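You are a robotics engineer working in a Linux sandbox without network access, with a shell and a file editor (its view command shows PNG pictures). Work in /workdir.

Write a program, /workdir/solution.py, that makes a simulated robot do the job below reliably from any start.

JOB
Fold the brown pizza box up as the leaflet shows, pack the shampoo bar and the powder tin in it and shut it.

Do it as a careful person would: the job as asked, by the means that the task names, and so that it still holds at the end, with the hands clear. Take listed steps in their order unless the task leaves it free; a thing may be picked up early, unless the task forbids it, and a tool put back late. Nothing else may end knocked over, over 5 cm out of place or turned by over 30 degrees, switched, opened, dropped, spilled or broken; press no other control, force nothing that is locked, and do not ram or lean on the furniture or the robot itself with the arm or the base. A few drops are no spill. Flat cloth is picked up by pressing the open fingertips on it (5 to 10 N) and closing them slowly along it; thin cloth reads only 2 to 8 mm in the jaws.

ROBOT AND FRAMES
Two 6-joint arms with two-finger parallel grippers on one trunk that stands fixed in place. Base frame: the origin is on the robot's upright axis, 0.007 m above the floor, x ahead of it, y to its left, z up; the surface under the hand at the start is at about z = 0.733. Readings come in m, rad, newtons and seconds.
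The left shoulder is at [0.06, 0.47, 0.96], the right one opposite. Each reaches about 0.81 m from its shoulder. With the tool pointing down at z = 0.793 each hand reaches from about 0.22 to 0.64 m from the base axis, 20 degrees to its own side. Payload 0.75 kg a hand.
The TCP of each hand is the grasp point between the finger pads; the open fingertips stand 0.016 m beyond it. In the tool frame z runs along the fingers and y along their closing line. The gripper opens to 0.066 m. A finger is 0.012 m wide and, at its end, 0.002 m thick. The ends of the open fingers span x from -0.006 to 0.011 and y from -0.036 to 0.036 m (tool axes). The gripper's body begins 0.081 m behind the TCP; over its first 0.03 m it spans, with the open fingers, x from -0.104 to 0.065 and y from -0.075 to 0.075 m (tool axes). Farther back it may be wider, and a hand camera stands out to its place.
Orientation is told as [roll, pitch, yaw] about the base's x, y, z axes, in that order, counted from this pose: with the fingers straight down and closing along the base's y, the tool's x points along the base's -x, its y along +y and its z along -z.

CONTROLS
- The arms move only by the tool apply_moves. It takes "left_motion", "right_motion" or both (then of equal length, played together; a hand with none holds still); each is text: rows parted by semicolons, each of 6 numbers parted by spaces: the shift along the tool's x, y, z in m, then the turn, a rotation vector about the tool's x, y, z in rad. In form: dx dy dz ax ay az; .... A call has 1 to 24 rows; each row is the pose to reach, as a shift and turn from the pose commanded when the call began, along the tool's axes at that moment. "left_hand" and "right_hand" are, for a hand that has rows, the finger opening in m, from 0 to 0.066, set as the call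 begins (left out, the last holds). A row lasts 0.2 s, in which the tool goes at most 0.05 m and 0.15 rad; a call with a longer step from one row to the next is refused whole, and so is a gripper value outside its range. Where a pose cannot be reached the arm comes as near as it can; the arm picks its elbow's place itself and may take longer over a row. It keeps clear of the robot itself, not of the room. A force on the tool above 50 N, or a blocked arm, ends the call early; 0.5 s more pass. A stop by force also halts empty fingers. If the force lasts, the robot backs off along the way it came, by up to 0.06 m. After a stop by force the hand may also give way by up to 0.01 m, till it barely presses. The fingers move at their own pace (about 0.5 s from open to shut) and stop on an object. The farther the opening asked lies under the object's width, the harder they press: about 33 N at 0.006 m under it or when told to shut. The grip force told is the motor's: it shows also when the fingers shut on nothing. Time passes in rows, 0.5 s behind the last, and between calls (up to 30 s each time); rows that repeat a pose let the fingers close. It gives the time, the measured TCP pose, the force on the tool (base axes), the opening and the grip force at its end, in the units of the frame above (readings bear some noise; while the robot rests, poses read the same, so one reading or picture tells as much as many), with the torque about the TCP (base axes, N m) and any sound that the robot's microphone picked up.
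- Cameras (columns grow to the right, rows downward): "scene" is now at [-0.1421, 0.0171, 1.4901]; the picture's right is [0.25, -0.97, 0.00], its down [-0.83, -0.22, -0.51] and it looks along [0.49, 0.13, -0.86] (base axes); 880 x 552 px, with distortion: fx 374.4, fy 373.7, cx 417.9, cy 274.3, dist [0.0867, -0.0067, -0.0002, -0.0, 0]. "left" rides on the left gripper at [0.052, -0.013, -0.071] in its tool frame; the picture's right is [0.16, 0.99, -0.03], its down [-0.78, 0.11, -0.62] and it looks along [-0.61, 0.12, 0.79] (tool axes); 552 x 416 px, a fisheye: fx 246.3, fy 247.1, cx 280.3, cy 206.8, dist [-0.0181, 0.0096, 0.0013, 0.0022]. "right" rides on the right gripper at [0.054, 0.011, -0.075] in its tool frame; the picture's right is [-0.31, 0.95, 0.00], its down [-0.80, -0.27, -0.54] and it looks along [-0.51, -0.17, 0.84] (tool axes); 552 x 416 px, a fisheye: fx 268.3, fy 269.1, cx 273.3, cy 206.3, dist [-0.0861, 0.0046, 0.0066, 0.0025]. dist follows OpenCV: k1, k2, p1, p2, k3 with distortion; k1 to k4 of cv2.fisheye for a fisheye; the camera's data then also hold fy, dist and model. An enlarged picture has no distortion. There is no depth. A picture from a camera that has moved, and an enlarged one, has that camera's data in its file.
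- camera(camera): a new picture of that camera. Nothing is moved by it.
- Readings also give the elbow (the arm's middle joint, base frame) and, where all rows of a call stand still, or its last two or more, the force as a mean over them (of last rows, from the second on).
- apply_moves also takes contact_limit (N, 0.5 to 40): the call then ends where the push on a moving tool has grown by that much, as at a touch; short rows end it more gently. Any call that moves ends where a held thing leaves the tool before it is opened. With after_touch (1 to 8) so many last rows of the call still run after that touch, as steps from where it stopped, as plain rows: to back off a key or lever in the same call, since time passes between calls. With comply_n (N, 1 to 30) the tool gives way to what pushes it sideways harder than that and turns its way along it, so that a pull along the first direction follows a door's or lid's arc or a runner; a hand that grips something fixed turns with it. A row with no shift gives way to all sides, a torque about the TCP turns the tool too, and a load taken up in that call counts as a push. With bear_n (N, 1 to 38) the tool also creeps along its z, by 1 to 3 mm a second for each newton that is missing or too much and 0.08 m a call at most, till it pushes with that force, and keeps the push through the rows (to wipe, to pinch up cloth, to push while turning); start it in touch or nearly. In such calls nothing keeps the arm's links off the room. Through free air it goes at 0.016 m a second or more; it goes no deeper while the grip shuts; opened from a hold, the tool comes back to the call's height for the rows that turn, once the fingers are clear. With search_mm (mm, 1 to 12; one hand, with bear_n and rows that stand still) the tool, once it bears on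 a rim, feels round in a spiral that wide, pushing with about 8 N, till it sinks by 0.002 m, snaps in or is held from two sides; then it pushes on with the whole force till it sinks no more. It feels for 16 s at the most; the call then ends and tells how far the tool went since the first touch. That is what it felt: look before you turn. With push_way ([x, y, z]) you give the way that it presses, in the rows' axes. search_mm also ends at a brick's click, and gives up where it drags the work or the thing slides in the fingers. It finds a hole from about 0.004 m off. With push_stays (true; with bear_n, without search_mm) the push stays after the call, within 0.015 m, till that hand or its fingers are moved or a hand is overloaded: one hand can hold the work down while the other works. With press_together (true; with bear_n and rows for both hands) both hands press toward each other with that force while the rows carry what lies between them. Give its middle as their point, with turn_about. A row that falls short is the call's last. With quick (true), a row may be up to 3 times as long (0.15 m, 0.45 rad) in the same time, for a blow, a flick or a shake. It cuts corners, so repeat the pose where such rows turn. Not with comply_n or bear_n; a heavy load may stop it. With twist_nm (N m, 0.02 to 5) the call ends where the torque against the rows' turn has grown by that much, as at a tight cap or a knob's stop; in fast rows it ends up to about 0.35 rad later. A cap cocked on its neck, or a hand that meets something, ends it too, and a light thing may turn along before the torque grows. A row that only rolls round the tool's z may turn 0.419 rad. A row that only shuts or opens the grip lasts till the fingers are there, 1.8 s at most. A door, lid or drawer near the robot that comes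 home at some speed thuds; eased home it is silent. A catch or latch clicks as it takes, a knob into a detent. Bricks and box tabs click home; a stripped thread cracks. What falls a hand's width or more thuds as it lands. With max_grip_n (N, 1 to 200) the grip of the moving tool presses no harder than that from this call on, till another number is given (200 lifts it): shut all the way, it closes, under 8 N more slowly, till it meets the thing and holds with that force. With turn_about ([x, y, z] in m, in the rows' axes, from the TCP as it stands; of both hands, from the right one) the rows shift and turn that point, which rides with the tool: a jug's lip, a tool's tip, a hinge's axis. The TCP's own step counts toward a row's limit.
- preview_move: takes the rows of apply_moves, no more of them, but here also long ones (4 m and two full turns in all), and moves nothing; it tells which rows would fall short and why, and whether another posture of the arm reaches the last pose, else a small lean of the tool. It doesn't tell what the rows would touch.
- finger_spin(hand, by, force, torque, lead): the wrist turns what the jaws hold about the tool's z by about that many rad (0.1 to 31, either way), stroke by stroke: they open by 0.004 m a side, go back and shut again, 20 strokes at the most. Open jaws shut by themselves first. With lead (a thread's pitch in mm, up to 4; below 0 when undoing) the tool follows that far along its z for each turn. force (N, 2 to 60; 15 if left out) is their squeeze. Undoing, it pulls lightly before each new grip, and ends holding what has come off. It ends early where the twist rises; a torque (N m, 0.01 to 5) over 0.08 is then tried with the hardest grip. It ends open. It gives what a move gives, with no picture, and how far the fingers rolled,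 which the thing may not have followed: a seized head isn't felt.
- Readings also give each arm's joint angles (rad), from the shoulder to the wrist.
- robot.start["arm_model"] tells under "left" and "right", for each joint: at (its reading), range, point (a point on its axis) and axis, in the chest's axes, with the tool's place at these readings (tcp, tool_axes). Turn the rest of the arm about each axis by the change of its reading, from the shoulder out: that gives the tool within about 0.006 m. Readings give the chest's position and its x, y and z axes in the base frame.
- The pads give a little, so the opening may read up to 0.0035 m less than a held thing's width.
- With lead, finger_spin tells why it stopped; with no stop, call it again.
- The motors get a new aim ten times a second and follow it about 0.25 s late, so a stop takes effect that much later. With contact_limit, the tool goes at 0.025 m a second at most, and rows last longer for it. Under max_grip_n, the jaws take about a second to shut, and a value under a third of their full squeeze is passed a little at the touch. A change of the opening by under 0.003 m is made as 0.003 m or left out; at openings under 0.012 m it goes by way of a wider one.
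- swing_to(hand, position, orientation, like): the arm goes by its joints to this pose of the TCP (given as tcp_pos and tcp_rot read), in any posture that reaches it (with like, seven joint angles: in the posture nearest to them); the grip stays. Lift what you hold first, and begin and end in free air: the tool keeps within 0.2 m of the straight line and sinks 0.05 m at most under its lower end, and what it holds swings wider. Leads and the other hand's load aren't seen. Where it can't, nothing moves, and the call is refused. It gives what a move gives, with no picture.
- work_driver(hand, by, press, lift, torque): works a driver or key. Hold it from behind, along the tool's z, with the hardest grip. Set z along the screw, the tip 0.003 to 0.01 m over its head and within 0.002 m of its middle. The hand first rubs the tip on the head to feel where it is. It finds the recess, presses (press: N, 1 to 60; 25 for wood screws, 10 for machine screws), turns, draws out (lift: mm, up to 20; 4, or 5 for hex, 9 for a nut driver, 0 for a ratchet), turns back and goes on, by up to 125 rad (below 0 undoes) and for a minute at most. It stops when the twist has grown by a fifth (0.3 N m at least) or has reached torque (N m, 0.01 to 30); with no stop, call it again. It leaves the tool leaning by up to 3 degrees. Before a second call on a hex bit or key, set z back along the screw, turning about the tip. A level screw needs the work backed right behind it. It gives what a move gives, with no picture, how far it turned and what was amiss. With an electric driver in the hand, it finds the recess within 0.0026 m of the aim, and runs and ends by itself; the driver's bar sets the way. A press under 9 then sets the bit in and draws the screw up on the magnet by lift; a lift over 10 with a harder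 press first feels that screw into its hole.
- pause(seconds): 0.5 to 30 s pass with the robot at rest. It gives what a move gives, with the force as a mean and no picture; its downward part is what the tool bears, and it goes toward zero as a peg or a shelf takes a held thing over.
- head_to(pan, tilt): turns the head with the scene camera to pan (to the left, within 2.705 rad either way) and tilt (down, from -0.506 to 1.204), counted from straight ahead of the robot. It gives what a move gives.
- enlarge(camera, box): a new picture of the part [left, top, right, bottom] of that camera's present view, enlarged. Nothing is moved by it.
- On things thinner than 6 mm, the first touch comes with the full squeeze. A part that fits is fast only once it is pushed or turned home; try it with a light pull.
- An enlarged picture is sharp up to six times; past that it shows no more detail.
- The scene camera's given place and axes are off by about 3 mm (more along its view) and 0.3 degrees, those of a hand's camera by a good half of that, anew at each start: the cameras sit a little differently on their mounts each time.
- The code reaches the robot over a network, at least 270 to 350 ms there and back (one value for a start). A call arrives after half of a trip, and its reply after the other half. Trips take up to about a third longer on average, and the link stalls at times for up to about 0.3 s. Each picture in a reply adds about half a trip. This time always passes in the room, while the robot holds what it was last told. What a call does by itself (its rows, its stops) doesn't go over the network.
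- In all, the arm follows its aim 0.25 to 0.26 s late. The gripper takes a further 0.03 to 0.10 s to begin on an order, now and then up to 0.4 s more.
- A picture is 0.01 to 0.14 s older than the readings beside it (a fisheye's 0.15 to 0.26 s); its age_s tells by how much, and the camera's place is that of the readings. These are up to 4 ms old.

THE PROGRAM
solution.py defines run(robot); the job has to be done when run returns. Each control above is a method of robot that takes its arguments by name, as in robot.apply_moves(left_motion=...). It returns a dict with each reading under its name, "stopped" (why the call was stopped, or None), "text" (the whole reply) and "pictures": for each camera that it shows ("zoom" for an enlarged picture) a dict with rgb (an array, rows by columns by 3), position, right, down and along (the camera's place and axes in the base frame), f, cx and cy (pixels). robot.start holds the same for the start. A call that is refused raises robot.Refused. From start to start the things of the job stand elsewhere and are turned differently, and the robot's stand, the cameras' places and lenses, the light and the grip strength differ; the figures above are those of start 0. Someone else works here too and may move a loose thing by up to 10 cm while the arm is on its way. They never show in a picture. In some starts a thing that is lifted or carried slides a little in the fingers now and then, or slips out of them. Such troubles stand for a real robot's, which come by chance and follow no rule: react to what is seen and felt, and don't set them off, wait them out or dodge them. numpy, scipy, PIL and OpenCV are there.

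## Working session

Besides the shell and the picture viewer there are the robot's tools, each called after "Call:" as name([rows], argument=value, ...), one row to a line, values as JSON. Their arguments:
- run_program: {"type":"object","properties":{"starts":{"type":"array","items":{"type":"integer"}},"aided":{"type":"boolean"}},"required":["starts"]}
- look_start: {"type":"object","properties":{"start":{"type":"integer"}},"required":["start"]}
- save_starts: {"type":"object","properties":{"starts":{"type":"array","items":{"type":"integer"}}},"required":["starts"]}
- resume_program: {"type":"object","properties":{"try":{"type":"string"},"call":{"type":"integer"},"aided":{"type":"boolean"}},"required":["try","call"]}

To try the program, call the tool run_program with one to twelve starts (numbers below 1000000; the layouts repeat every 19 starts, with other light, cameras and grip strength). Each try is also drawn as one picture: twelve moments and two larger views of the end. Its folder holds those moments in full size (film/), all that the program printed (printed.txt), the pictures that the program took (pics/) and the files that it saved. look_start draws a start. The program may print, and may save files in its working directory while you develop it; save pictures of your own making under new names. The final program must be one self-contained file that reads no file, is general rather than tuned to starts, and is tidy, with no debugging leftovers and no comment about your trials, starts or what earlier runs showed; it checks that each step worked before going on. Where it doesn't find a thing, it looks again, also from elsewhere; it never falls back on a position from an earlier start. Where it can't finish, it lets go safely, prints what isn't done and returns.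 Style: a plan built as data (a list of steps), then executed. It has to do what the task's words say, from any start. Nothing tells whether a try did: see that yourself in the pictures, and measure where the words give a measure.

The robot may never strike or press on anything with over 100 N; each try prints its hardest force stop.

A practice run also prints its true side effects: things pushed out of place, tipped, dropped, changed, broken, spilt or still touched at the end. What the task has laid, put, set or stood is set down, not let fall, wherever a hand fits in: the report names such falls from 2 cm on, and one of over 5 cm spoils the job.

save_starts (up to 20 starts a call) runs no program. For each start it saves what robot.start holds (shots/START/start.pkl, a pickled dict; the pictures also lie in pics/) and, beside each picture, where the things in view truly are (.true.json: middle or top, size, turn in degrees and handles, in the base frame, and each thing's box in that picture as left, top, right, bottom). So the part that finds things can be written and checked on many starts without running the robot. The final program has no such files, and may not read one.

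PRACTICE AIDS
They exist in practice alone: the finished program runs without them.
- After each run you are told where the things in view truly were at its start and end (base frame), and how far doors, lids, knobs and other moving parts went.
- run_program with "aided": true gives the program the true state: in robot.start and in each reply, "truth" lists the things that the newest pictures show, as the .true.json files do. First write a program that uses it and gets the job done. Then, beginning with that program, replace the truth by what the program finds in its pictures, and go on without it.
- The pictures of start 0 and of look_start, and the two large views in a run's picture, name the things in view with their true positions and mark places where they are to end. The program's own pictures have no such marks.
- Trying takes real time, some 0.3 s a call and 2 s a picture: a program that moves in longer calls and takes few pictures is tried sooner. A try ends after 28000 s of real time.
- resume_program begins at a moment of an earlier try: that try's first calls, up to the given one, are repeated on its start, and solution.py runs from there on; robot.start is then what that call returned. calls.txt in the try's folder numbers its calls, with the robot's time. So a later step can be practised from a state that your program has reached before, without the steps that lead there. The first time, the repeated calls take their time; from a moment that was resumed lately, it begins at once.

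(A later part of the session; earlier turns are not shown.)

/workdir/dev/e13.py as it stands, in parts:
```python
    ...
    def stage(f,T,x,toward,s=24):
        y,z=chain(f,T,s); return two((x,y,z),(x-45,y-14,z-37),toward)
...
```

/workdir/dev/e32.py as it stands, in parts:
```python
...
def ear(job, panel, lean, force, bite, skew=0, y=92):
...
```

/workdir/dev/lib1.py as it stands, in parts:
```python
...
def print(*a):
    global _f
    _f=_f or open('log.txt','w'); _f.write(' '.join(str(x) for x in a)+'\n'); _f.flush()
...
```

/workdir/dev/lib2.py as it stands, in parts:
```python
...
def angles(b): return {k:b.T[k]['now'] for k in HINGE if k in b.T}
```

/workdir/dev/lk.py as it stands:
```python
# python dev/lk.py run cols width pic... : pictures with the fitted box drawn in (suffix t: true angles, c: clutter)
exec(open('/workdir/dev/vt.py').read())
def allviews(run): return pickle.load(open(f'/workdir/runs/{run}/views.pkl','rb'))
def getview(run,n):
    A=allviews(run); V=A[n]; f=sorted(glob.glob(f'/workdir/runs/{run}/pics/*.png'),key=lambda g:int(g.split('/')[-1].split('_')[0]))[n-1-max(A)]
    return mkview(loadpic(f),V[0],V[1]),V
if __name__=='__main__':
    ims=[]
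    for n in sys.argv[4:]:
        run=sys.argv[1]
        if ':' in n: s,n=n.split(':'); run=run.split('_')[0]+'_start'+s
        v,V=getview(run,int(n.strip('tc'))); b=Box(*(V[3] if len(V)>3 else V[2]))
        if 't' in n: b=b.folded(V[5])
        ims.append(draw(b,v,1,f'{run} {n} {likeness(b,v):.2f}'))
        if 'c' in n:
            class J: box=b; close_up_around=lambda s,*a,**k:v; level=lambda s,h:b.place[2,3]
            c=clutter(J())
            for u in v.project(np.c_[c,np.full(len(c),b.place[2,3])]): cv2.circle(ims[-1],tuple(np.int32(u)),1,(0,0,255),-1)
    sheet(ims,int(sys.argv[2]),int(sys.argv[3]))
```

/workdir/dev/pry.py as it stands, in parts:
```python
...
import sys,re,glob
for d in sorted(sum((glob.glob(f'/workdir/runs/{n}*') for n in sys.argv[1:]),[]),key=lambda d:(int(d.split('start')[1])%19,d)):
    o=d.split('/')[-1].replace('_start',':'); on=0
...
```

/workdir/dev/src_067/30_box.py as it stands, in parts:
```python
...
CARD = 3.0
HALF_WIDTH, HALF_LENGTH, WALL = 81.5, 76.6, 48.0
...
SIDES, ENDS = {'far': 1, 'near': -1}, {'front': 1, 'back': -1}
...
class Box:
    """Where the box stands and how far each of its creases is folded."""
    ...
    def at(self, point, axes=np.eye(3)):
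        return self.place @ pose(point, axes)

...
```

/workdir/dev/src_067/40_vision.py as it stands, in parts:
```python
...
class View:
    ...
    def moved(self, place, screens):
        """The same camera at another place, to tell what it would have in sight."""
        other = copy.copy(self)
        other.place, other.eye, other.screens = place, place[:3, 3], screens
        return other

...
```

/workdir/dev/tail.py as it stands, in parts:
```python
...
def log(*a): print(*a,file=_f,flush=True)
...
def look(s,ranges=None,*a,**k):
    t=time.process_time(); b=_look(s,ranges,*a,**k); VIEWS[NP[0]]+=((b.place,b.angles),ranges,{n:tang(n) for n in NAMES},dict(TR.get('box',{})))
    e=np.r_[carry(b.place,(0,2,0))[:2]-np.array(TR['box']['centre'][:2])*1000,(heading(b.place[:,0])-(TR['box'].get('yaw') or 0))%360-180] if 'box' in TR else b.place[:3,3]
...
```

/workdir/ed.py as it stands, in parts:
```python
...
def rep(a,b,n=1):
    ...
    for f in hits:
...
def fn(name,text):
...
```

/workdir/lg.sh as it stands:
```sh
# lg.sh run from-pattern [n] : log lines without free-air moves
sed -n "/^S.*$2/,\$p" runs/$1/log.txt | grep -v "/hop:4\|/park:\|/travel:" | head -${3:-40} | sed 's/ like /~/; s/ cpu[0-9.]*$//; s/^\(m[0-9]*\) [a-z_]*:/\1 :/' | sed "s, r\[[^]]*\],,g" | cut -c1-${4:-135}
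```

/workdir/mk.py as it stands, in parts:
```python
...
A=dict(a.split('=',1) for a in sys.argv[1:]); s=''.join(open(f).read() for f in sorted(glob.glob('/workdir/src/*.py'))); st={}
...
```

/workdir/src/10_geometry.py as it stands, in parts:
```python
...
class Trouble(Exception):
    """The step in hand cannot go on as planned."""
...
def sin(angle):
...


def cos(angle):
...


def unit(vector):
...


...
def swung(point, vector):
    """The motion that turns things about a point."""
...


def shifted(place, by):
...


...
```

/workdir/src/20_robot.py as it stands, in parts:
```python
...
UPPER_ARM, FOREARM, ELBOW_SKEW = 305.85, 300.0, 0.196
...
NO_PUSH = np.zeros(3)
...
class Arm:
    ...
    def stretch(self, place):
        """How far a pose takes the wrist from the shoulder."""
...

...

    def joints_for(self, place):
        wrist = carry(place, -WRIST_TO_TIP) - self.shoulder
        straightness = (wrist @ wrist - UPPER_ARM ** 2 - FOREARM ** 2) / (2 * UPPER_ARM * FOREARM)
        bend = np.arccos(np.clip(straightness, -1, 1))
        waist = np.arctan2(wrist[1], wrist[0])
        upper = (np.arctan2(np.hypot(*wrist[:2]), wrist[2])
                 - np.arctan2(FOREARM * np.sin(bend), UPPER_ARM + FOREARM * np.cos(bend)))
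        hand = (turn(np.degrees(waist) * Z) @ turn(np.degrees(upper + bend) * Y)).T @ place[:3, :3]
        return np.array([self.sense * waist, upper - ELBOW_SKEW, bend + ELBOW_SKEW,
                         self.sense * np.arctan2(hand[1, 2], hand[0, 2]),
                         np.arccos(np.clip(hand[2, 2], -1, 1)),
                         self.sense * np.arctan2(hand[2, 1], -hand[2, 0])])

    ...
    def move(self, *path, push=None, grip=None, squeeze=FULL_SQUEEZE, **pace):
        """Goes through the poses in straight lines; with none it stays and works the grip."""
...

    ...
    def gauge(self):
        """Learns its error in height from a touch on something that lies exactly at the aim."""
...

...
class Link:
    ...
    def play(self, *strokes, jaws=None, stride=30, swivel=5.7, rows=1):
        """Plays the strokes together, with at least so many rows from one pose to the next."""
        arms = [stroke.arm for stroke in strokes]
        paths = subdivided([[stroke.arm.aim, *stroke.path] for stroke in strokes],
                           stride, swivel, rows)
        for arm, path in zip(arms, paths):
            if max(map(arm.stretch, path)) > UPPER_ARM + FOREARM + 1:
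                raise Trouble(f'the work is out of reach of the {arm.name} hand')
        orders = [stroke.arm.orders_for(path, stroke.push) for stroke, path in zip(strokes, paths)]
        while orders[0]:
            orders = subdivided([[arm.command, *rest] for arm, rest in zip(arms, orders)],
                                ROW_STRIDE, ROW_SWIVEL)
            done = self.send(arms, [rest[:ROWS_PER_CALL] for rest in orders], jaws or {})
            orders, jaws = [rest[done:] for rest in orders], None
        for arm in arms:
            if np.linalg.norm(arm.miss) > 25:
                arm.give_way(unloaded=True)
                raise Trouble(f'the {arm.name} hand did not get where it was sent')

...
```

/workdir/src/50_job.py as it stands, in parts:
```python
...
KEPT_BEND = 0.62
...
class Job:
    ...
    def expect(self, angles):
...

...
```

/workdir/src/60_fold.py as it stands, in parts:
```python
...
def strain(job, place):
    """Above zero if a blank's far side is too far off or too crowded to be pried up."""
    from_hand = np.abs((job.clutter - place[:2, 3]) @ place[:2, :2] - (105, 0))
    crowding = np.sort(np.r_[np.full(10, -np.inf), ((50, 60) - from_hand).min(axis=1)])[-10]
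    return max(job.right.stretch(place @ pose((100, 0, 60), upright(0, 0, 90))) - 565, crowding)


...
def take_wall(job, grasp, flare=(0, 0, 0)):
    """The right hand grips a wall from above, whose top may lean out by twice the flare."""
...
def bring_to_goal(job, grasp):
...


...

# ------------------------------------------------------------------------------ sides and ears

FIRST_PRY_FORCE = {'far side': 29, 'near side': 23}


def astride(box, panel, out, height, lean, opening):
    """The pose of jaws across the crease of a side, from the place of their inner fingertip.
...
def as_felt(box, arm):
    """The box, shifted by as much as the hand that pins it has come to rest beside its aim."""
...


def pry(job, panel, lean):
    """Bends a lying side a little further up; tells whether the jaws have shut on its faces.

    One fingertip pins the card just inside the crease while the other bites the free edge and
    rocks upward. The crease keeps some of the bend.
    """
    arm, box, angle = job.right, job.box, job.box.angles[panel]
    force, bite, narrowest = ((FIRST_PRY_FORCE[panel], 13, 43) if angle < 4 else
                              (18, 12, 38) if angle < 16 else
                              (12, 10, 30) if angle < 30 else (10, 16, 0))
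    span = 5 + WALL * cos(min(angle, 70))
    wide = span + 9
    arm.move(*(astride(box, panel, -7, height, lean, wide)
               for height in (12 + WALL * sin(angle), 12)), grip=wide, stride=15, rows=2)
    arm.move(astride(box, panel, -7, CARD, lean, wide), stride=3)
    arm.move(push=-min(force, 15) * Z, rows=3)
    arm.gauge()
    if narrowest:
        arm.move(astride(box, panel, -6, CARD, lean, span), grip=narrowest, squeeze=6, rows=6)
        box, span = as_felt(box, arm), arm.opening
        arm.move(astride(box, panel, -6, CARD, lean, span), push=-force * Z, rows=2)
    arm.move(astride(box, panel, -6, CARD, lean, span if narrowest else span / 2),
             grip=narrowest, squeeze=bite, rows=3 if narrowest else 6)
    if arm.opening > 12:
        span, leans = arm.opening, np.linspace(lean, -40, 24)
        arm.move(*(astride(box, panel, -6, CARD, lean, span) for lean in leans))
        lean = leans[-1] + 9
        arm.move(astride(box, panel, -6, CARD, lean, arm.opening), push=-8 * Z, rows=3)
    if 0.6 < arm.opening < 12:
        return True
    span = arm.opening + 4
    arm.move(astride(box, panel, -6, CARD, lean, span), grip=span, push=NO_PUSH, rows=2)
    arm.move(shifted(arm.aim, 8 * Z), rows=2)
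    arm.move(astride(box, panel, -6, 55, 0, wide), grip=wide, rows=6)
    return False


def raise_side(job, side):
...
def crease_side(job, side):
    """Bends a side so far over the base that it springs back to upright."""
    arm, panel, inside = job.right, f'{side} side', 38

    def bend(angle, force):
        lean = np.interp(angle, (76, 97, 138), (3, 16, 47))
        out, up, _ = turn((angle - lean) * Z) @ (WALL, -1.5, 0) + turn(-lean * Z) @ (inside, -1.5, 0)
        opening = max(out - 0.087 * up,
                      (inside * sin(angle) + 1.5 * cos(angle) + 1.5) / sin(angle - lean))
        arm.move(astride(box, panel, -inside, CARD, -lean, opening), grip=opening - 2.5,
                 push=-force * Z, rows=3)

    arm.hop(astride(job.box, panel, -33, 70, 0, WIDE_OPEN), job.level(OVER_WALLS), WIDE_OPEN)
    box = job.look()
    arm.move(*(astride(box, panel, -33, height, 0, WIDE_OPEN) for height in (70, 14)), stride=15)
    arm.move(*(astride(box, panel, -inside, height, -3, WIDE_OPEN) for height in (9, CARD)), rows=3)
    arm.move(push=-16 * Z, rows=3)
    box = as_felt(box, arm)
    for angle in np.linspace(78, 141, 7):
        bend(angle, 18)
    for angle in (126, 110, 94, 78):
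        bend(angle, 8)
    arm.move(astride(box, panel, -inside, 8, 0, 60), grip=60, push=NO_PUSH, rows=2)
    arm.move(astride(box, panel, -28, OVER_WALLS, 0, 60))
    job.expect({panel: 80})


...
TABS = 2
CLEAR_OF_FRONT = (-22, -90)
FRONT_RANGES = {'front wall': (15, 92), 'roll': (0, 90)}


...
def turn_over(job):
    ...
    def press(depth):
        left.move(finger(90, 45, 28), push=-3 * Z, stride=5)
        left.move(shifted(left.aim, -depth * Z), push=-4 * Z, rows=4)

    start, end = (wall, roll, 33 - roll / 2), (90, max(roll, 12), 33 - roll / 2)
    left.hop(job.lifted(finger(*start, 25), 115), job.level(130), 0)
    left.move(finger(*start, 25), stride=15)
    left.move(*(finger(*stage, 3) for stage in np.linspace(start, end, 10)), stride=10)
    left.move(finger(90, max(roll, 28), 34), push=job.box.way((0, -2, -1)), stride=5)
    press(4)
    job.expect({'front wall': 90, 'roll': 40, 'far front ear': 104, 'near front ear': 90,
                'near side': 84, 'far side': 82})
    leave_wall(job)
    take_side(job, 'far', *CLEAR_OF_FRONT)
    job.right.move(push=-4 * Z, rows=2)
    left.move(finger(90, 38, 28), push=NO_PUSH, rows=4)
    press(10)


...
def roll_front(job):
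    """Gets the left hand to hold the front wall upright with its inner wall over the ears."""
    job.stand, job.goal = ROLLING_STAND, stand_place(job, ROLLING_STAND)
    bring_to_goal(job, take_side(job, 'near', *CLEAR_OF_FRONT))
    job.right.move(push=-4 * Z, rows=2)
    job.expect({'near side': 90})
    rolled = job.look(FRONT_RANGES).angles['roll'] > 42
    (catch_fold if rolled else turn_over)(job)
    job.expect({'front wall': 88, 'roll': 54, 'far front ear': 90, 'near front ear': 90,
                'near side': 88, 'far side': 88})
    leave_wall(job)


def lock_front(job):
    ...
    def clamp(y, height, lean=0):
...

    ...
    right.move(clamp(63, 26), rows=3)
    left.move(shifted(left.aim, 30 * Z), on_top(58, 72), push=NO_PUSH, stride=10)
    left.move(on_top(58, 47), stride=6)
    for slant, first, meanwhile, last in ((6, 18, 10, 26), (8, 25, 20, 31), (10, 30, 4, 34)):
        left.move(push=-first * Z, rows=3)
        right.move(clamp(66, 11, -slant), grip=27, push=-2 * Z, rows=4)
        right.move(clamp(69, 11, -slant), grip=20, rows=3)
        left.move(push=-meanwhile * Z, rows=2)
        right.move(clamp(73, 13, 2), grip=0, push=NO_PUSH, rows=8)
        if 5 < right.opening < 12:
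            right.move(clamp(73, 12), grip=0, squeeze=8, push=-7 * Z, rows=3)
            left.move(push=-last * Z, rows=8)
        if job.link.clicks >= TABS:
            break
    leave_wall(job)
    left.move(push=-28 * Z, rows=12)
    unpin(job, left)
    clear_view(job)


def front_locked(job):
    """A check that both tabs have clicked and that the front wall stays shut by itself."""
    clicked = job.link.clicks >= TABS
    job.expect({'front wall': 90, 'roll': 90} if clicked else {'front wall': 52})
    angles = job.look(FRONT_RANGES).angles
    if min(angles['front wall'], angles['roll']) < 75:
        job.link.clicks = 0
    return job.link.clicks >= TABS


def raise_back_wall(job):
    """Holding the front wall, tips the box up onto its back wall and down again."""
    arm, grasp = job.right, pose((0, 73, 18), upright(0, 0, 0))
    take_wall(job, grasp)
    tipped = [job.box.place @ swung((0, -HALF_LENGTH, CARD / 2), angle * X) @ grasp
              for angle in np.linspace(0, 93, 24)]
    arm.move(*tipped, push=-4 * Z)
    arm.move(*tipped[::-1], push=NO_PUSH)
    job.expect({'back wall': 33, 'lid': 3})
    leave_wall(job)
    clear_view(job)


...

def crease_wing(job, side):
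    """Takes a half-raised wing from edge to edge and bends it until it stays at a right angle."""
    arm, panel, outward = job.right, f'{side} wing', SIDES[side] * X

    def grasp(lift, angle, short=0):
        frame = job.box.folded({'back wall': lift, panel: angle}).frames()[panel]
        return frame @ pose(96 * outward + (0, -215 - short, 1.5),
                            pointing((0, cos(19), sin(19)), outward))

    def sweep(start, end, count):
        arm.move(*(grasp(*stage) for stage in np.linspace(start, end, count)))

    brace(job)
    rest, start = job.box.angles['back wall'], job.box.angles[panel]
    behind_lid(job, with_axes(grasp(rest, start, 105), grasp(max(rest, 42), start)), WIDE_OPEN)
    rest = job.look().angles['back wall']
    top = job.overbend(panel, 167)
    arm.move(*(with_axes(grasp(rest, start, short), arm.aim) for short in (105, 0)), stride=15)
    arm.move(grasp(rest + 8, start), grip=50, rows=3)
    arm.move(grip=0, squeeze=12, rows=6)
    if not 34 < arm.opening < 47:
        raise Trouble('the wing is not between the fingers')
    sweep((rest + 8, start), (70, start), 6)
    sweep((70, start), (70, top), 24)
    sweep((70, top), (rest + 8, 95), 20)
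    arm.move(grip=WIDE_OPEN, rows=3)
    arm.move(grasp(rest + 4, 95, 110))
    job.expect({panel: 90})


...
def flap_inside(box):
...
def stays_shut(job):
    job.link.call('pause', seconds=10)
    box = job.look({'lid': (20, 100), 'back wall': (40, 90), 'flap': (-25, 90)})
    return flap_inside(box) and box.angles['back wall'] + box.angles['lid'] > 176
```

```bash
cd /workdir && cat > /tmp/t2.py <<'E'
import glob,pickle
exec(''.join(open(f).read() for f in sorted(glob.glob('/workdir/src/*.py'))))
seen=set()
for d in sorted(glob.glob('/workdir/runs/06[78]_*'))[::-1]:
    n=int(d.split('start')[1])%19
    if n in seen: continue
    seen.add(n)
    S=pickle.load(open(d+'/state.pkl','rb'))
    if 'crease the far side' not in S: continue
    a=pickle.loads(S['raise the far side']); b=pickle.loads(S['crease the far side']); c=b[0]['clutter']
    o=f'{n:2d}'
    for place in (a[1][0],b[1][0]):
        l=(c-place[:2,3])@place[:2,:2]
        for y in (0,-92,92):
            m=(abs(l[:,1]-y)<60)&(l[:,0]>60); o+=f' {np.sort(np.r_[l[m,0],[999]*10])[9]:4.0f}'
        o+=' |'
    print(o)
E
python /tmp/t2.py | sort -n; cat src/10_geometry.py | sed -n '60,123p'
```

```text
 0  181  220  142 |  164  203  131 |
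 1  197  206  185 |  222  232  211 |
 2  138  152  128 |  197  248  144 |
 3  159  193  146 |  187  216  172 |
 4  258  259  258 |  279  281  278 |
 5  269  260  280 |  280  267  294 |
 6  999  999  999 |  999  999  999 |
 7  224  173  205 |  250  197  282 |
 8  246  999  111 |  999  999  333 |
 9  143  136  150 |  230  999  172 |
10  177  207  155 |  215  999  169 |
12  149  169  130 |  187  198  169 |
13  192  173  209 |  207  188  223 |
14  158  169  144 |  168  181  153 |
15  140  155  126 |  192  241  139 |
16  175  171  183 |  262  999  213 |
17  163  144  182 |  169  161  175 |
18  238  200  277 |  262  263  265 |


def inverse(place):
    return pose(-place[:3, :3].T @ place[:3, 3], place[:3, :3].T)


def carry(place, points):
    """Points given in a pose's own axes, in the axes that the pose is given in."""
    return np.asarray(points, float) @ place[:3, :3].T + place[:3, 3]


def swung(point, vector):
    """The motion that turns things about a point."""
    return pose(point, turn(vector)) @ pose(-np.asarray(point, float))


def shifted(place, by):
    return pose(by) @ place


def with_axes(place, other):
    return pose(place[:3, 3], other[:3, :3])


def nudge(numbers):
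    """The pose of three shifts and a rotation vector."""
    return pose(numbers[:3], turn(numbers[3:6]))


def difference(start, end):
    """The shift and rotation vector from one pose to another, in the axes of the first."""
    change = inverse(start) @ end
    return np.r_[change[:3, 3], turn_of(change)]


def subdivided(paths, stride, swivel, least=1):
    """Paths of equal length, cut into steps that are short enough in all of them."""
    result = [[] for _ in paths]
    for index in range(len(paths[0]) - 1):
        changes = np.array([difference(path[index], path[index + 1]) for path in paths])
        sizes = np.linalg.norm(changes.reshape(-1, 2, 3), axis=2) / (stride, swivel)
        count = max(least, int(np.ceil(sizes.max())))
        for rows, path, change in zip(result, paths, changes):
            rows += [path[index] @ nudge(change * k / count) for k in range(1, count + 1)]
    return result


def upright(toward_x, toward_y, spin):
    """Axes of a hand whose body leans toward +x and +y; at spin 0 it closes along y."""
    return turn(-toward_y * X) @ turn(toward_x * Y) @ turn(spin * Z) @ np.diag([-1., 1, -1])


def leaning(azimuth, lean, spin=0):
    """Axes of a hand whose body leans toward an azimuth; at spin 0 its camera is underneath."""
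    return turn(azimuth * Z) @ upright(lean, 0, spin + 180)


def pointing(along, closing):
    """Axes of a hand from the way of its fingers and their closing line."""
    along = unit(np.asarray(along, float))
    closing = unit(closing - along * np.dot(closing, along))
    return np.stack([np.cross(closing, along), closing, along], axis=1)
```

```bash
cd /workdir && python - <<'E'
import cv2,glob,numpy as np
a=cv2.imread('/workdir/shots/7/pics/000_scene.png'); f=sorted(glob.glob('/workdir/runs/068_start7/film/*.png')); print(f[-3:])
b=cv2.imread(f[-1]); b=cv2.resize(b,(int(b.shape[1]*552/b.shape[0]),552))
cv2.imwrite('/workdir/v/b.jpg',np.hstack([a[:,200:],b]))
E
sh lg.sh 068_start7 "raise the front" 90 200 | grep -o "^[^ ]* [^ ]*\|box\[[^]]*\]" | grep -B1 box | grep -v "^--" | paste - - | cut -c1-70
```

```text
['/workdir/runs/068_start7/film/09_724s.png', '/workdir/runs/068_start7/film/10_831s.png', '/workdir/runs/068_start7/film/11_965s.png']
m352 :16/take_side:3	box[358 -189 737 177]
m356 :20	box[362 -187 748 177]
m360 :24	box[359 -191 737 177]
m361 :26	box[360 -196 737 175]
m362 :28	box[365 -188 737 171]
m363 :33	box[363 -186 737 171]
m371 :3/take_side:3	box[366 -187 737 171]
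m372 :3/bring_to_goal:1	box[367 -185 737 171]
m388 :7/turn_over:25	box[369 -184 737 171]
m400 :17	box[369 -182 737 172]
m401 :18	box[371 -182 737 172]
m404 :22	box[361 -171 737 163]
m405 :23	box[359 -168 737 161]
m408 :26	box[361 -170 740 162]
m409 :28	box[362 -169 737 163]
m410 :29	box[360 -167 737 162]
m411 :32/leave_wall:1	box[355 -167 737 157]
m427 :3/take_wall:6	box[355 -165 737 157]
m428 :6	box[323 -241 814 157]
m429 :7	box[354 -165 738 157]
m430 :9/leave_wall:1	box[354 -165 741 157]
```

View /workdir/v/b.jpg

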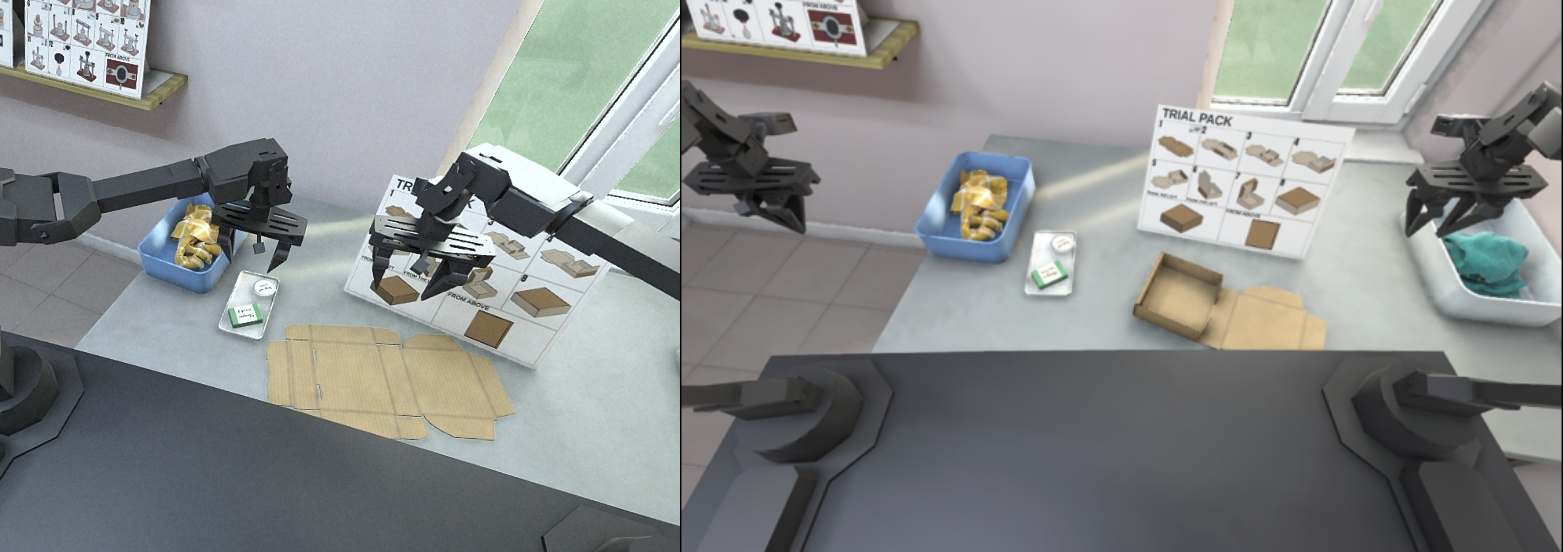

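```bash
cd /workdir && sh lg.sh 068_start7 "roll and" 90 170 | sed -n '/^m399/,/^m413/p' | cut -c1-150; for s in 1 2 3 4 6 12 13 14; do echo -n "$s: "; sh lg.sh 068_start$s "roll and" 50 200 | sed -n '/ :15 /,/:33 /p' | grep "box\[" | sed 's/^m[0-9]* \([^ /]*\).*box\[\([^ ]* [^ ]*\) [^ ]* \([^]]*\)\].*/\1 \2 \3;/' | tr '\n' ' '; echo; done
```

```text
m399 :16 r [46.6 72.8 40.8] e[1.6 1.8 -1.2] w53.7 F[4 4 5] top=93
m400 :17 r [47 67.6 38.6] e[2 5.6 5.6] w33.8 F[9 9 3] fw=85 roll=59 top=88 box[369 -182 737 172]
m401 :18 r [48.2 66.3 31.7] e[3.2 3.3 5.7] w32.8 F[7 8 2] fw=90 roll=65 top=98 box[371 -182 737 172]
m402 :19 l [-51 58.7 70.9] e[1 0.7 -1.1] w0.0 F[3 -10 -3] top=98
m403 :20 l [-52.3 59.3 46.7] e[-0.3 1.3 -0.3] w0.0 F[0 4 3] top=98
m404 :22 l [-54.3 66.3 35.2] e[-2.3 8.3 -11.8] w0.0 F[-1 0 16] top=99 box[361 -171 737 163]
m405 :23 r [50 71 23.2] e[5 5 12.2] w25.5 F[4 4 10] roll=78 top=97 box[359 -168 737 161]
m406 :24 r [50.3 73.6 23.4] e[5.3 4.6 12.4] w22.2 F[-7 -6 17] fw=89 roll=81 top=91
m407 :25 l [-54.8 66.7 32.7] e[-2.8 8.7 -14.3] w0.0 F[-1 3 0] top=91
m408 :26 r [51.8 78.5 22.3] e[6.8 5.5 9.3] w10.0 F[-6 -5 10] roll=90 top=74 box[361 -170 740 162]
m409 :28 r [51.5 78.4 21.3] e[6.5 5.4 9.3] w10.5 F[6 7 8] top=80 box[362 -169 737 163] HEARD click, click
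m410 :29 l [-56.6 67.4 31.8] e[-4.6 9.4 -15.2] w0.0 F[1 -7 21] top=83 box[360 -167 737 162]
m411 :32/leave_wall:1 r [49.4 76.9 20.8] e[4.4 3.9 8.8] w43.7 F[-7 -6 1] top=83 box[355 -167 737 157]
m412 :32/leave_wall:2 r [49.2 70.8 75.3] e[4.2 -2.2 -4.7] w43.7 F[-1 0 -4] top=83
m413 :33 l [-54.6 71.3 30.3] e[-2.6 13.3 -16.7] w0.0 F[1 -6 24] top=84
1: :17 377 -218 -176; :23 375 -218 -177; :23 375 -218 -178; :24 373 -217 -178; :23 372 -215 -179; :26 370 -216 180; 
2: :17 380 -174 -175; :22 366 -165 172; :23 364 -166 171; :26 369 -165 174; :25 369 -163 174; :26 368 -164 173; :32 366 -163 172; 
3: :17 380 -173 -175; :22 371 -165 175; :26 372 -167 177; :28 373 -168 178; :29 373 -168 178; :32 371 -166 177; 
4: :17 375 -171 -176; :22 362 -162 172; :23 360 -163 171; :26 363 -161 172; :23 361 -159 171; :24 359 -160 169; :26 362 -156 171; :28 360 -157 170; 
6: :17 379 -169 -175; :23 375 -170 -178; :26 373 -171 -179; :28 373 -171 -179; :29 373 -170 -179; 
12: :17 377 -161 -179; :22 378 -160 180; :23 374 -159 177; :26 374 -160 177; :28 375 -159 178; :29 374 -159 178; :32 368 -152 174; 
13: :17 376 -175 -178; :23 374 -174 -180; :24 373 -174 180; :24 370 -175 178; :26 370 -172 178; 
14: :17 375 -172 -175; :19 375 -172 -177; :23 373 -172 -178; :24 371 -172 -179; :29 370 -172 -179; 
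```

```bash
cd /workdir && for s in 2 3 4 12 14; do echo -n "$s: "; sh lg.sh 068_start$s "crease the near wing" 400 200 | sed '/^S.*fold the flap/,$d' | grep "^L.*wi" | sed 's/.*\] //' | tr '\n' ' '; echo; done;  sh lg.sh 068_start2 "crease the near wing" 60 200 | grep "sweep\|:2[5-9] " | grep "nwi\|STOP" | sed 's/ r \[.*\] w/ w/' | cut -c1-110; sh lg.sh 068_start3 "crease the near wing" 18 200 | grep "nwi" | sed 's/ r \[.*\] w/ w/' | cut -c1-110
```

```text
2: nwi 82/81~0.87 nwi 84/84~0.85 nwi 83/82~0.84 nwi 95/94~0.84 fwi 59/60~0.88 fwi 87/90~0.88 
3: nwi 87/87~0.88 fwi 60/61~0.91 fwi 88/90~0.91 
4: nwi 87/86~0.92 fwi 58/60~0.92 fwi 89/92~0.92 
12: nwi 58/76~0.77 nwi 77/76~0.76 nwi 88/88~0.83 fwi 58/60~0.88 fwi 89/91~0.88 
14: nwi 91/90~0.88 fwi 58/60~0.90 fwi 91/93~0.88 
m519 :22/sweep:1 w42.0 F[-5 -4 1] nbe=88 bw=64 lid=14 nwi=48
m520 :23/sweep:1 w38.6 F[-4 -5 1] bw=62 nwi=155
m521 :24/sweep:1 w39.4 F[-1 0 5] nbe=83 bw=31 lid=10 nwi=82
m533 :23/sweep:1 w38.8 F[-6 -7 2] nwi=163 flap=-2
m534 :24/sweep:1 w39.8 F[-2 -3 7] nbe=84 bw=33 nwi=83 box[387 -51 741 -174]
m546 :23/sweep:1 w38.4 F[-5 -5 4] nwi=161
m547 :24/sweep:1 w39.4 F[-2 -3 6] nbe=85 bw=37 lid=11 nwi=82 box[390 -52 741 -173]
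m559 :23/sweep:1 w4.3 F[-3 -2 -1] nbe=85 bw=41 lid=6 nwi=94 box[397 -55 741 -168] STOP stopped in row 24 (righ
S498 t1002 crease the near wing | [ 383. -169.  735.] -176.0 top=91 fs=89 ns=89 ffe=90 nfe=90 fbe=84 nbe=84 fw
m504 :18 w50.0 F[3 -1 -5] nwi=59 flap=-4
m507 :23/sweep:1 w39.4 F[-4 -4 3] bw=64 lid=7 nwi=165
m508 :24/sweep:1 w40.4 F[0 0 3] nbe=85 lid=4 nwi=92
m509 :25 w66.0 F[1 0 2] lid=-0 nwi=87
L511 pic104 err[-0.7  1.2  0.3] nwi 87/87~0.88
S511 t1036 fold the far wing | [ 383. -168.  735.] -176.0 top=92 fs=90 ns=90 ffe=90 nfe=90 fbe=85 nbe=85 fw=90
```

```bash
cd /workdir && grep "^m51[4-9] \|^m52[0-2] \|^L51" runs/068_start2/log.txt | sed 's/crease_wing//' | cut -c1-150; echo; grep "^m50[3-8] " runs/068_start3/log.txt | sed 's/crease_wing//' | cut -c1-150;  sed -n '/^S.*crease the near wing/,$p' runs/068_start12/log.txt | sed -n '2,16p' | sed 's/crease_wing//' | cut -c1-150; ls runs/068_start2/pics | sed -n '108,116p' | tr '\n' ' '
```

```text
L511 pic99 err[-1.4  1.6  0.1] nwi 59/59 like 0.88 cpu1.1
L512 pic100 err[-1.4  1.6  0.1]  like 0.88 cpu0.5
m514 :14/behind_lid:9 r [-85.5 -276.1 139.2] e[0 0.7 -0.7] r[0.2 0.2 -0.3] w66.0 F[-5 0 2]
L515 pic101 err[-1.4  2.6  0.1]  like 0.88 cpu0.6
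m516 :17 r [-86.2 -189 85.1] e[-0.7 -1.3 0.4] r[-0.2 -0.2 0.7] w66.0 F[-4 -3 2] lid=6 box[384 -51 741 -176]
m517 :18 r [-84.5 -177.9 99.2] e[1 -2.9 -0 ] r[-0.7 -0.2 0.3] w50.7 F[-4 -1 3] bw=32 flap=1
m518 :19 r [-84.2 -178 99.5] e[1.3 -3 0.2] r[-0.5 0 0.2] w44.9 F[-4 -2 3] nwi=56
m519 :22/sweep:1 r [-88.7 -100.8 138.7] e[-3.2 -1.9 0.3] r[0 0 0.4] w42.0 F[-5 -4 1] nbe=88 bw=64 lid=14 nwi=48
m520 :23/sweep:1 r [-57.6 -115.3 135.2] e[0.5 -2.7 0.3] r[-0.4 -0.5 0.7] w38.6 F[-4 -5 1] bw=62 nwi=155
m521 :24/sweep:1 r [-74.3 -176.2 100.8] e[-0.5 -2.3 0.2] r[-0.6 -0.2 0.3] w39.4 F[-1 0 5] nbe=83 bw=31 lid=10 nwi=82
m522 :25 r [-72.7 -177.1 100.8] e[1.2 -3.2 0.1] r[-0.4 -0.3 -0.1] w66.0 F[0 2 3] lid=6

m503 :17 r [-86 -185.9 89.5] e[-1.4 -0.8 0.3] r[-0.2 -0 0.1] w66.0 F[2 -2 2]
m504 :18 r [-84.2 -173.6 105.6] e[0.4 -1.8 2.2] r[-0.7 -0.6 -0.3] w50.0 F[3 -1 -5] nwi=59 flap=-4
m505 :19 r [-84.2 -172.8 106.6] e[0.4 -0.9 3.2] r[-0.5 -0.5 -0.5] w44.4 F[1 -2 0]
m506 :22/sweep:1 r [-84.8 -111 140 ] e[-0.2 -4 2.4] r[0.3 -0.5 -0.8] w43.4 F[-2 -2 -3] nbe=88 lid=3
m507 :23/sweep:1 r [-55.5 -125.9 133.6] e[2.6 -5.1 0.9] r[-0.4 -0.7 0.1] w39.4 F[-4 -4 3] bw=64 lid=7 nwi=165
m508 :24/sweep:1 r [-73.4 -174.6 104.5] e[0.5 -3.6 0.2] r[-0.1 0.5 -0.7] w40.4 F[0 0 3] nbe=85 lid=4 nwi=92
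L465 pic96 err[ 1.9  0.7 -0.4]  like 0.81 cpu1.0
m466 :14/behind_lid:8 r [-83.4 -272.6 147.5] e[1.8 1.7 3 ] r[-0.2 -0.5 0.1] w66.1 F[4 -4 -3]
m467 :14/behind_lid:9 r [-85.4 -272.3 145.4] e[-0.2 2 0.9] r[-0 0 -0.1] w66.1 F[-4 1 1]
L468 pic97 err[ 1.9  0.8 -0.4]  like 0.82 cpu1.0
m469 :17 r [-84.8 -187.8 88.5] e[0.4 -2.6 -0.5] r[-0.2 0.1 0.3] w66.1 F[0 -1 3]
m470 :18 r [-82 -175.1 104.2] e[3.2 -3.1 1 ] r[-0.5 -0.4 -0.2] w50.2 F[3 -2 -6] lid=2 flap=-3
m471 :19 r [-82.7 -175.1 105.4] e[2.5 -3.1 2.2] r[-0.1 -0.2 -0.2] w46.7 F[2 1 1] lid=-0
m472 :22/sweep:1 r [-82.7 -114.1 139.5] e[2.5 -6.6 2.1] r[0.3 -0.5 -0.9] w46.7 F[1 -1 -3] nbe=88 lid=4
m473 :23/sweep:1 r [-58.1 -125.2 134.2] e[0 -4.1 1.6] r[-0.7 -1 2.3] w40.7 F[-8 -7 6] nwi=106
m474 :24/sweep:1 r [-57.6 -131.7 131.6] e[16.3 39.3 27.2] r[-23.7 36.7 -49 ] w27.4 F[1 -1 0] nwi=84 box[382 -98 738 -174] STOP stopped in row 4 (right
m475 :24/sweep:1 l [-0.7 69 42.9] e[-0.4 4.1 -8.1] r[1.4 0.5 1.2] w65.7 F[-1 2 14] nbe=86 lid=-0 nwi=82 box[413 -72 739 -180]
m476 :24/sweep:1 r [-74.3 -169.9 105.3] e[-0.4 1 0.9] r[0.1 0.2 -0.7] w0.0 F[1 1 4] nbe=84 lid=-2 nwi=76
m477 :25 r [-74.3 -170 104.7] e[-0.4 0.9 0.3] r[0.1 0.1 -0.4] w65.7 F[1 1 1] nbe=81 lid=-4
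m478 :26 r [-77.7 -265.2 163.5] e[-3.9 2 1.5] r[0.4 -0.3 -0.9] w65.7 F[-2 1 -4] fbe=81 bw=18
L481 pic100 err[ 2.2 -0.1 -0.6] nwi 58/76 like 0.77 cpu4.8
264_zoom.png 265_zoom.json 265_zoom.png 266_zoom.json 266_zoom.png 270_zoom.json 270_zoom.png 285_zoom.json 285_zoom.png 
```

```bash
cd /workdir && cat > dev/wi.py <<'E'
# python dev/wi.py NNN... : wing creasing: x miss and opening at the grip, then angles
import sys,re,glob
for side in 'near','far':
  print(side)
  for d in sorted(sum((glob.glob(f'/workdir/runs/{n}*') for n in sys.argv[1:]),[])):
    o=''; on=0; a=0
    for l in open(d+'/log.txt'):
        if l[0]=='S': on=f'crease the {side} wing' in l; n=0
        m=re.search(side[0]+r'wi=(\d+)',l); a=m[1] if m else a
        if on and l[0]=='m' and 'crease_wing' in l and ' r [' in l:
            e=re.search(r'e\[(\S+)',l)[1]; w=re.search(r' w(\S+)',l)[1]
            if 'sweep' in l:
                if 'sweep' not in last[0]: o+=f' | e{last[1]} w{last[2]}:'
                o+=f' {a}(e{e} w{w})'
            last=l,e,w
        m=re.match(r'L.*wi (\S+) like',l)
        if on and m and o: o+=' ='+m[1]
    if o: print(d.split('/')[-1].replace('_start',':'),o[:165])
E
python dev/wi.py 067 068
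```

```text
near
067:0  | e0.2 w43.6: 58(e-0.4 w42.8) 161(e2.4 w39.4) 93(e1.6 w40.3) =86/85
067:10  | e2.5 w43.2: 59(e1.5 w43.2) 165(e3.8 w39.3) 96(e2.3 w40.5) =88/87
067:16  | e1.9 w45.9: 56(e1.2 w44.5) 161(e2.5 w39.4) 92(e2.7 w40.5) =86/85
067:17  | e2.8 w42.5: 59(e3.7 w42.5) 160(e2.7 w39.3) 91(e0.8 w40.4) =85/84
067:18  | e-0.7 w43.3: 55(e-1.7 w42.5) 164(e1.8 w39.4) 96(e-1.7 w40.6) =87/86
067:28  | e1.2 w44.1: 58(e1.1 w44.2) 164(e2.8 w39.5) 95(e1.8 w40.5) =87/86
067:3  | e1 w44.2: 55(e-1.1 w42.8) 157(e2.2 w39.2) 88(e-0.7 w40.2) =84/83
067:5  | e3.1 w44.5: 55(e-0.3 w43.0) 159(e2 w39.4) 90(e0.7 w40.3) =84/84
067:6  | e1.9 w42.9: 60(e0.5 w42.6) 164(e3.3 w39.5) 94(e0.7 w40.3) =87/87
068:12  | e2.5 w46.7: 60(e2.5 w46.7) 106(e0 w40.7) 84(e16.3 w27.4) 76(e-0.4 w0.0) =58/76 =77/76 | e-1.6 w41.8: 76(e0 w41.8) 168(e0.9 w39.9) 89(e13.9 w11.0) 89(e-0.4 w0.0) =
068:14  | e-1 w44.2: 58(e-0.6 w44.0) 169(e1.2 w39.4) 96(e-1 w40.4) =91/90
068:2  | e1.3 w44.9: 48(e-3.2 w42.0) 155(e0.5 w38.6) 82(e-0.5 w39.4) =82/81 | e-0.2 w41.7: 82(e0.8 w41.7) 163(e-0.3 w38.8) 83(e-0.5 w39.8) =84/84 | e1.9 w41.5: 83(e2.4 w41
068:3  | e0.4 w44.4: 59(e-0.2 w43.4) 165(e2.6 w39.4) 92(e0.5 w40.4) =87/87
068:4  | e2.7 w45.3: 54(e1 w43.2) 164(e3.5 w39.3) 90(e0.6 w40.4) =87/86
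far
067:0  | e0.3 w43.9: 58(e2.3 w43.0) 161(e0.6 w39.4) 94(e3 w40.3) =84/86
067:10  | e0.6 w43.8: 60(e1 w43.8) 166(e0.9 w39.3) 98(e0.6 w40.5) =86/88
067:16  | e-0.3 w44.5: 58(e0.3 w44.2) 164(e0.1 w39.4) 96(e0.9 w40.5) =85/86
067:17  | e1.6 w43.1: 60(e1.8 w43.0) 166(e-0.2 w39.3) 99(e2 w40.4) =85/88
067:18  | e0.4 w43.7: 60(e1.3 w43.7) 165(e1.9 w39.4) 98(e1.5 w40.6) =85/87
067:28  | e0.2 w43.6: 59(e1.5 w43.3) 166(e-1.1 w39.4) 97(e1 w40.4) =86/88
067:3  | e0 w43.6: 59(e1.6 w43.2) 165(e-0.3 w39.4) 97(e1.1 w40.4) =87/89
067:5  | e-0.2 w44.5: 59(e0.2 w44.1) 165(e-1.2 w39.4) 97(e0.7 w40.3) =84/87
067:6  | e1 w43.4: 60(e1.7 w43.4) 164(e0.4 w39.5) 96(e2.1 w40.6) =87/88
068:12  | e2.1 w42.9: 60(e2.4 w42.9) 172(e1 w39.1) 99(e2.4 w40.3) =89/91 =89/90
068:14  | e1 w43.9: 60(e1.4 w43.9) 172(e1.3 w39.1) 100(e1.4 w40.4) =91/93
068:2  | e0.1 w44.0: 56(e2.6 w42.7) 167(e-0.2 w39.3) 93(e1.9 w40.5) =87/90
068:3  | e0.3 w43.6: 61(e0.1 w43.6) 170(e-0.4 w39.2) 97(e0.6 w40.4) =88/90
068:4  | e-0.2 w44.1: 60(e1.6 w43.5) 170(e-0.5 w39.3) 96(e0.8 w40.4) =89/92
```

```bash
cd /workdir && cp -r src dev/src_068 && cat ed.py && cat > /tmp/p.py <<'E'
from ed import *
rep("""FIRST_PRY_FORCE = {'far side': 29, 'near side': 23}
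""","""# A pry suits a side that rests below some angle. It tells where along the crease the jaws bite,
# how far beyond it the inner fingertip is set down and comes to rest, and the forces at work.

Pry = namedtuple('Pry', 'below along landing out touch force bite narrowest')
PRIES = (Pry(14, -92, -4, 3, 8, 22, 20, 34), Pry(30, 0, -7, -6, 12, 12, 10, 30),
         Pry(180, 0, -7, -6, 10, 10, 16, 0))
""")
rep("""# ------------------------------------------------------------------------------ sides and ears

# A pry""","""# ------------------------------------------------------------------------------ sides and ears
# A pry""")
fn('pry','''def pry(job, panel, lean):
    """Bends a lying side a little further up; tells whether the jaws have shut on its faces.

    One fingertip pins the card at the crease while the other bites the free edge and rocks
    upward. A flat side needs a hard bite, so the first tip then sits in the slit beside an ear.
    """
    arm, angle = job.right, job.box.angles[panel]
    _, along, landing, out, touch, force, bite, narrowest = next(
        stage for stage in PRIES if angle < stage.below)
    box, span = job.box.moved(job.box.at(along * Y)), WALL * cos(min(angle, 70)) - out - 1
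    wide = span + 8 + out - landing
    arm.move(*(astride(box, panel, landing, height + WALL * sin(angle), lean, wide)
               for height in (24, 12)), grip=wide, stride=15, rows=2)
    arm.move(astride(box, panel, landing, 12, lean, wide), stride=15)
    arm.move(astride(box, panel, landing, CARD, lean, wide), stride=3)
    arm.move(push=-touch * Z, rows=3)
    arm.gauge()
    if narrowest:
        arm.move(astride(box, panel, out, CARD, lean, span), grip=narrowest, squeeze=4 + bite / 5,
                 rows=7)
        box, span = as_felt(box, arm), arm.opening
        arm.move(astride(box, panel, out, CARD, lean, span), push=-force * Z, rows=2)
    arm.move(astride(box, panel, out, CARD, lean, span if narrowest else span / 2),
             grip=narrowest, squeeze=bite, rows=3 if narrowest else 6)
    if arm.opening > 12:
        span, leans = arm.opening, np.linspace(lean, -42, 24)
        arm.move(*(astride(box, panel, out, CARD, lean, span) for lean in leans))
        lean = leans[-1] + 9
        arm.move(astride(box, panel, out, CARD, lean, arm.opening), push=-8 * Z, rows=3)
    if 0.6 < arm.opening < 12:
        return True
    span = arm.opening + 4
    arm.move(astride(box, panel, out, CARD, lean, span), grip=span, push=NO_PUSH, rows=2)
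    arm.move(shifted(arm.aim, 8 * Z), rows=2)
    arm.move(astride(box, panel, -6, 55, 0, wide), grip=wide, rows=6)
    return False
''')
rep("""np.abs((job.clutter - place[:2, 3]) @ place[:2, :2] - (105, 0))""","""np.abs((job.clutter - place[:2, 3]) @ place[:2, :2] - (105, -35))""")
rep("((50, 60) - from_hand)","((50, 95) - from_hand)")
rep("""    for angle in np.linspace(78, 141, 7):
        bend(angle, 18)
    for angle in (126, 110, 94, 78):
        bend(angle, 8)
""","""    for angle in np.linspace(78, 141, 7):
        bend(angle, np.interp(angle, (100, 141), (18, 13)))
    for angle in (139, 126, 110, 94, 78):
        bend(angle, 6)
""")
rep("""    rolled = job.look(FRONT_RANGES).angles['roll'] > 42
    (catch_fold if rolled else turn_over)(job)
""","""    rolled = job.look({'front wall': (15, 92)}).angles['roll'] > 42
    (catch_fold if rolled else turn_over)(job)
""")
rep("    job.expect({'near side': 90})\n","    job.expect({'near side': 90, 'roll': KEPT_BEND * job.bends.get('roll', 3)})\n")
rep("FRONT_RANGES = {'front wall': (15, 92), 'roll': (0, 90)}\n","")
rep("""    press(4)
""","""    press(4)
    job.bends['roll'] = 45
""")
rep("""        right.move(clamp(73, 13, 2), grip=0, push=NO_PUSH, rows=8)
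""","""        right.move(clamp(73, 13, 2), grip=0, push=NO_PUSH, rows=8)
        job.bends['roll'] = 90
""")
fn('front_locked','''def front_locked(job):
    """A check that both tabs have clicked and that the front wall stays upright by itself."""
    if job.link.clicks >= TABS:
        job.expect({'front wall': 90, 'roll': 90})
        if job.look({'front wall': (15, 92)}).angles['front wall'] < 78:
            job.link.clicks = 0
            job.expect({'front wall': 52, 'roll': KEPT_BEND * 90})
    return job.link.clicks >= TABS
''')
rep("""    take_wall(job, grasp)
    tipped""","""    take_wall(job, grasp)
    bring_to_goal(job, grasp)
    tipped""")
rep("(0, -215 - short, 1.5)","(0, -215 - short, 0.5 + SIDES[side])")
rep("arm.move(grip=0, squeeze=12, rows=6)\n    if not 34","arm.move(grip=30, squeeze=12, rows=6)\n    if not 34")
rep("""    return flap_inside(box) and box.angles['back wall'] + box.angles['lid'] > 176""","""    return box.angles['back wall'] + box.angles['lid'] > 176 and box.angles['flap'] > 45""")
rep('''    def joints_for(self, place):
''','''    def eased(self, place):
        """A pose, leant a little toward the shoulder if that is needed to reach it."""
        axis = unit(np.cross(self.shoulder - place[:3, 3], place[:3, 2]))
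        for lean in np.arange(0, 9, 0.5):
            leant = swung(place[:3, 3], lean * axis) @ place
            if self.stretch(leant) < UPPER_ARM + FOREARM - 0.5:
                return leant
        raise Trouble(f'the work is out of reach of the {self.name} hand')

    def joints_for(self, place):
''')
rep("""        for arm, path in zip(arms, paths):
            if max(map(arm.stretch, path)) > UPPER_ARM + FOREARM + 1:
                raise Trouble(f'the work is out of reach of the {arm.name} hand')
""","""        paths = [list(map(arm.eased, path)) for arm, path in zip(arms, paths)]
""")
E
python /tmp/p.py 2>&1 || PYTHONPATH=. python /tmp/p.py; grep -n "FRONT_RANGES\|FIRST_PRY" src/*.py dev/tail.py dev/dry*.py
```

```text
import glob
def rep(a,b,n=1):
    hits=[f for f in sorted(glob.glob('/workdir/src/*.py')) if a in open(f).read()]
    c=sum(open(f).read().count(a) for f in hits)
    if c!=n: print('!! FOUND',c,'times:',a[:70]); return
    for f in hits:
        s=open(f).read().replace(a,b); open(f,'w').write(s)
def fn(name,text):
    import re
    for f in sorted(glob.glob('/workdir/src/*.py')):
        s=open(f).read(); m=re.search(r'^( *)(def|class) '+name+r'\b.*\n((\1 +.*)?\n)*',s,re.M)
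        if m:
            body=m[0].rstrip('\n'); end=m.start()+len(body)
            open(f,'w').write(s[:m.start()]+text.strip('\n')+s[end:] if text else s[:m.start()]+s[m.end():]); return
    print('!! no',name)
```

```bash
cd /workdir && python - <<'E'
from ed import *
rep("UPPER_ARM + FOREARM - 0.5","UPPER_ARM + FOREARM - 3")
E
grep -c "def eased" src/20_robot.py; cat > /tmp/t.py <<'E'
exec(open('/workdir/dev/lk.py').read().split("if __name__")[0])
def redo(a):
    run,n=a; v,V=getview(run,n)
    class L: clicks=2
    class J(Job):
        def __init__(s): s.box=Box(*V[2]); s.calibrated=True; s.link=L()
        def box_view(s): return v
        def seek(s,t): pass
    j=J()
    try: r=front_locked(j)
    except Trouble: r='T'
    return f"{run[:3]}:{run[9:]}:{n} {r} {j.box.angles['front wall']:.0f}/{V[5]['front wall']:.0f},{V[5]['roll']:.0f}"
from multiprocessing import Pool
jobs=[]
for r in sorted(glob.glob('/workdir/runs/06[678]*')):
    r=r.split('/')[-1]
    try: A=allviews(r)
    except Exception: continue
    o=[n for n,V in A.items() if len(V)>5 and V[5]['roll']>25 and V[5]['front wall']<75]
    c=[n for n,V in A.items() if len(V)>5 and V[4] and 'roll' in V[4] and V[5]['roll']>85 and V[2][1]['roll']==90]
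    jobs+=[(r,n) for n in o[:1]+o[1:][-2:]+c[:1]]
print('; '.join(Pool(2).map(redo,jobs)))
E
python /tmp/t.py; python mk.py try=068_start11 "first=raise the far side" "until=fold the far front"
```

```text
1
067:28:118 False 52/54,55; 067:28:143 T 90/62,60; 067:28:144 False 52/62,60; 067:4:78 False 52/46,36; 067:4:79 False 52/46,36; 067:4:80 T 90/52,34; 068:1:76 True 90/89,90; 068:12:177 False 52/52,56; 068:12:180 False 52/51,56; 068:12:187 T 90/52,56; 068:12:85 True 87/89,90; 068:13:81 True 93/89,90; 068:14:81 True 89/89,90; 068:2:89 True 88/89,90; 068:3:91 True 85/89,90; 068:4:90 True 90/89,90; 068:6:81 True 90/89,90; 068:7:84 True 88/89,90; 068:8:88 False 52/50,28; 068:8:103 False 52/50,29; 068:8:104 False 52/49,29
068_start11 resume at call 62
```

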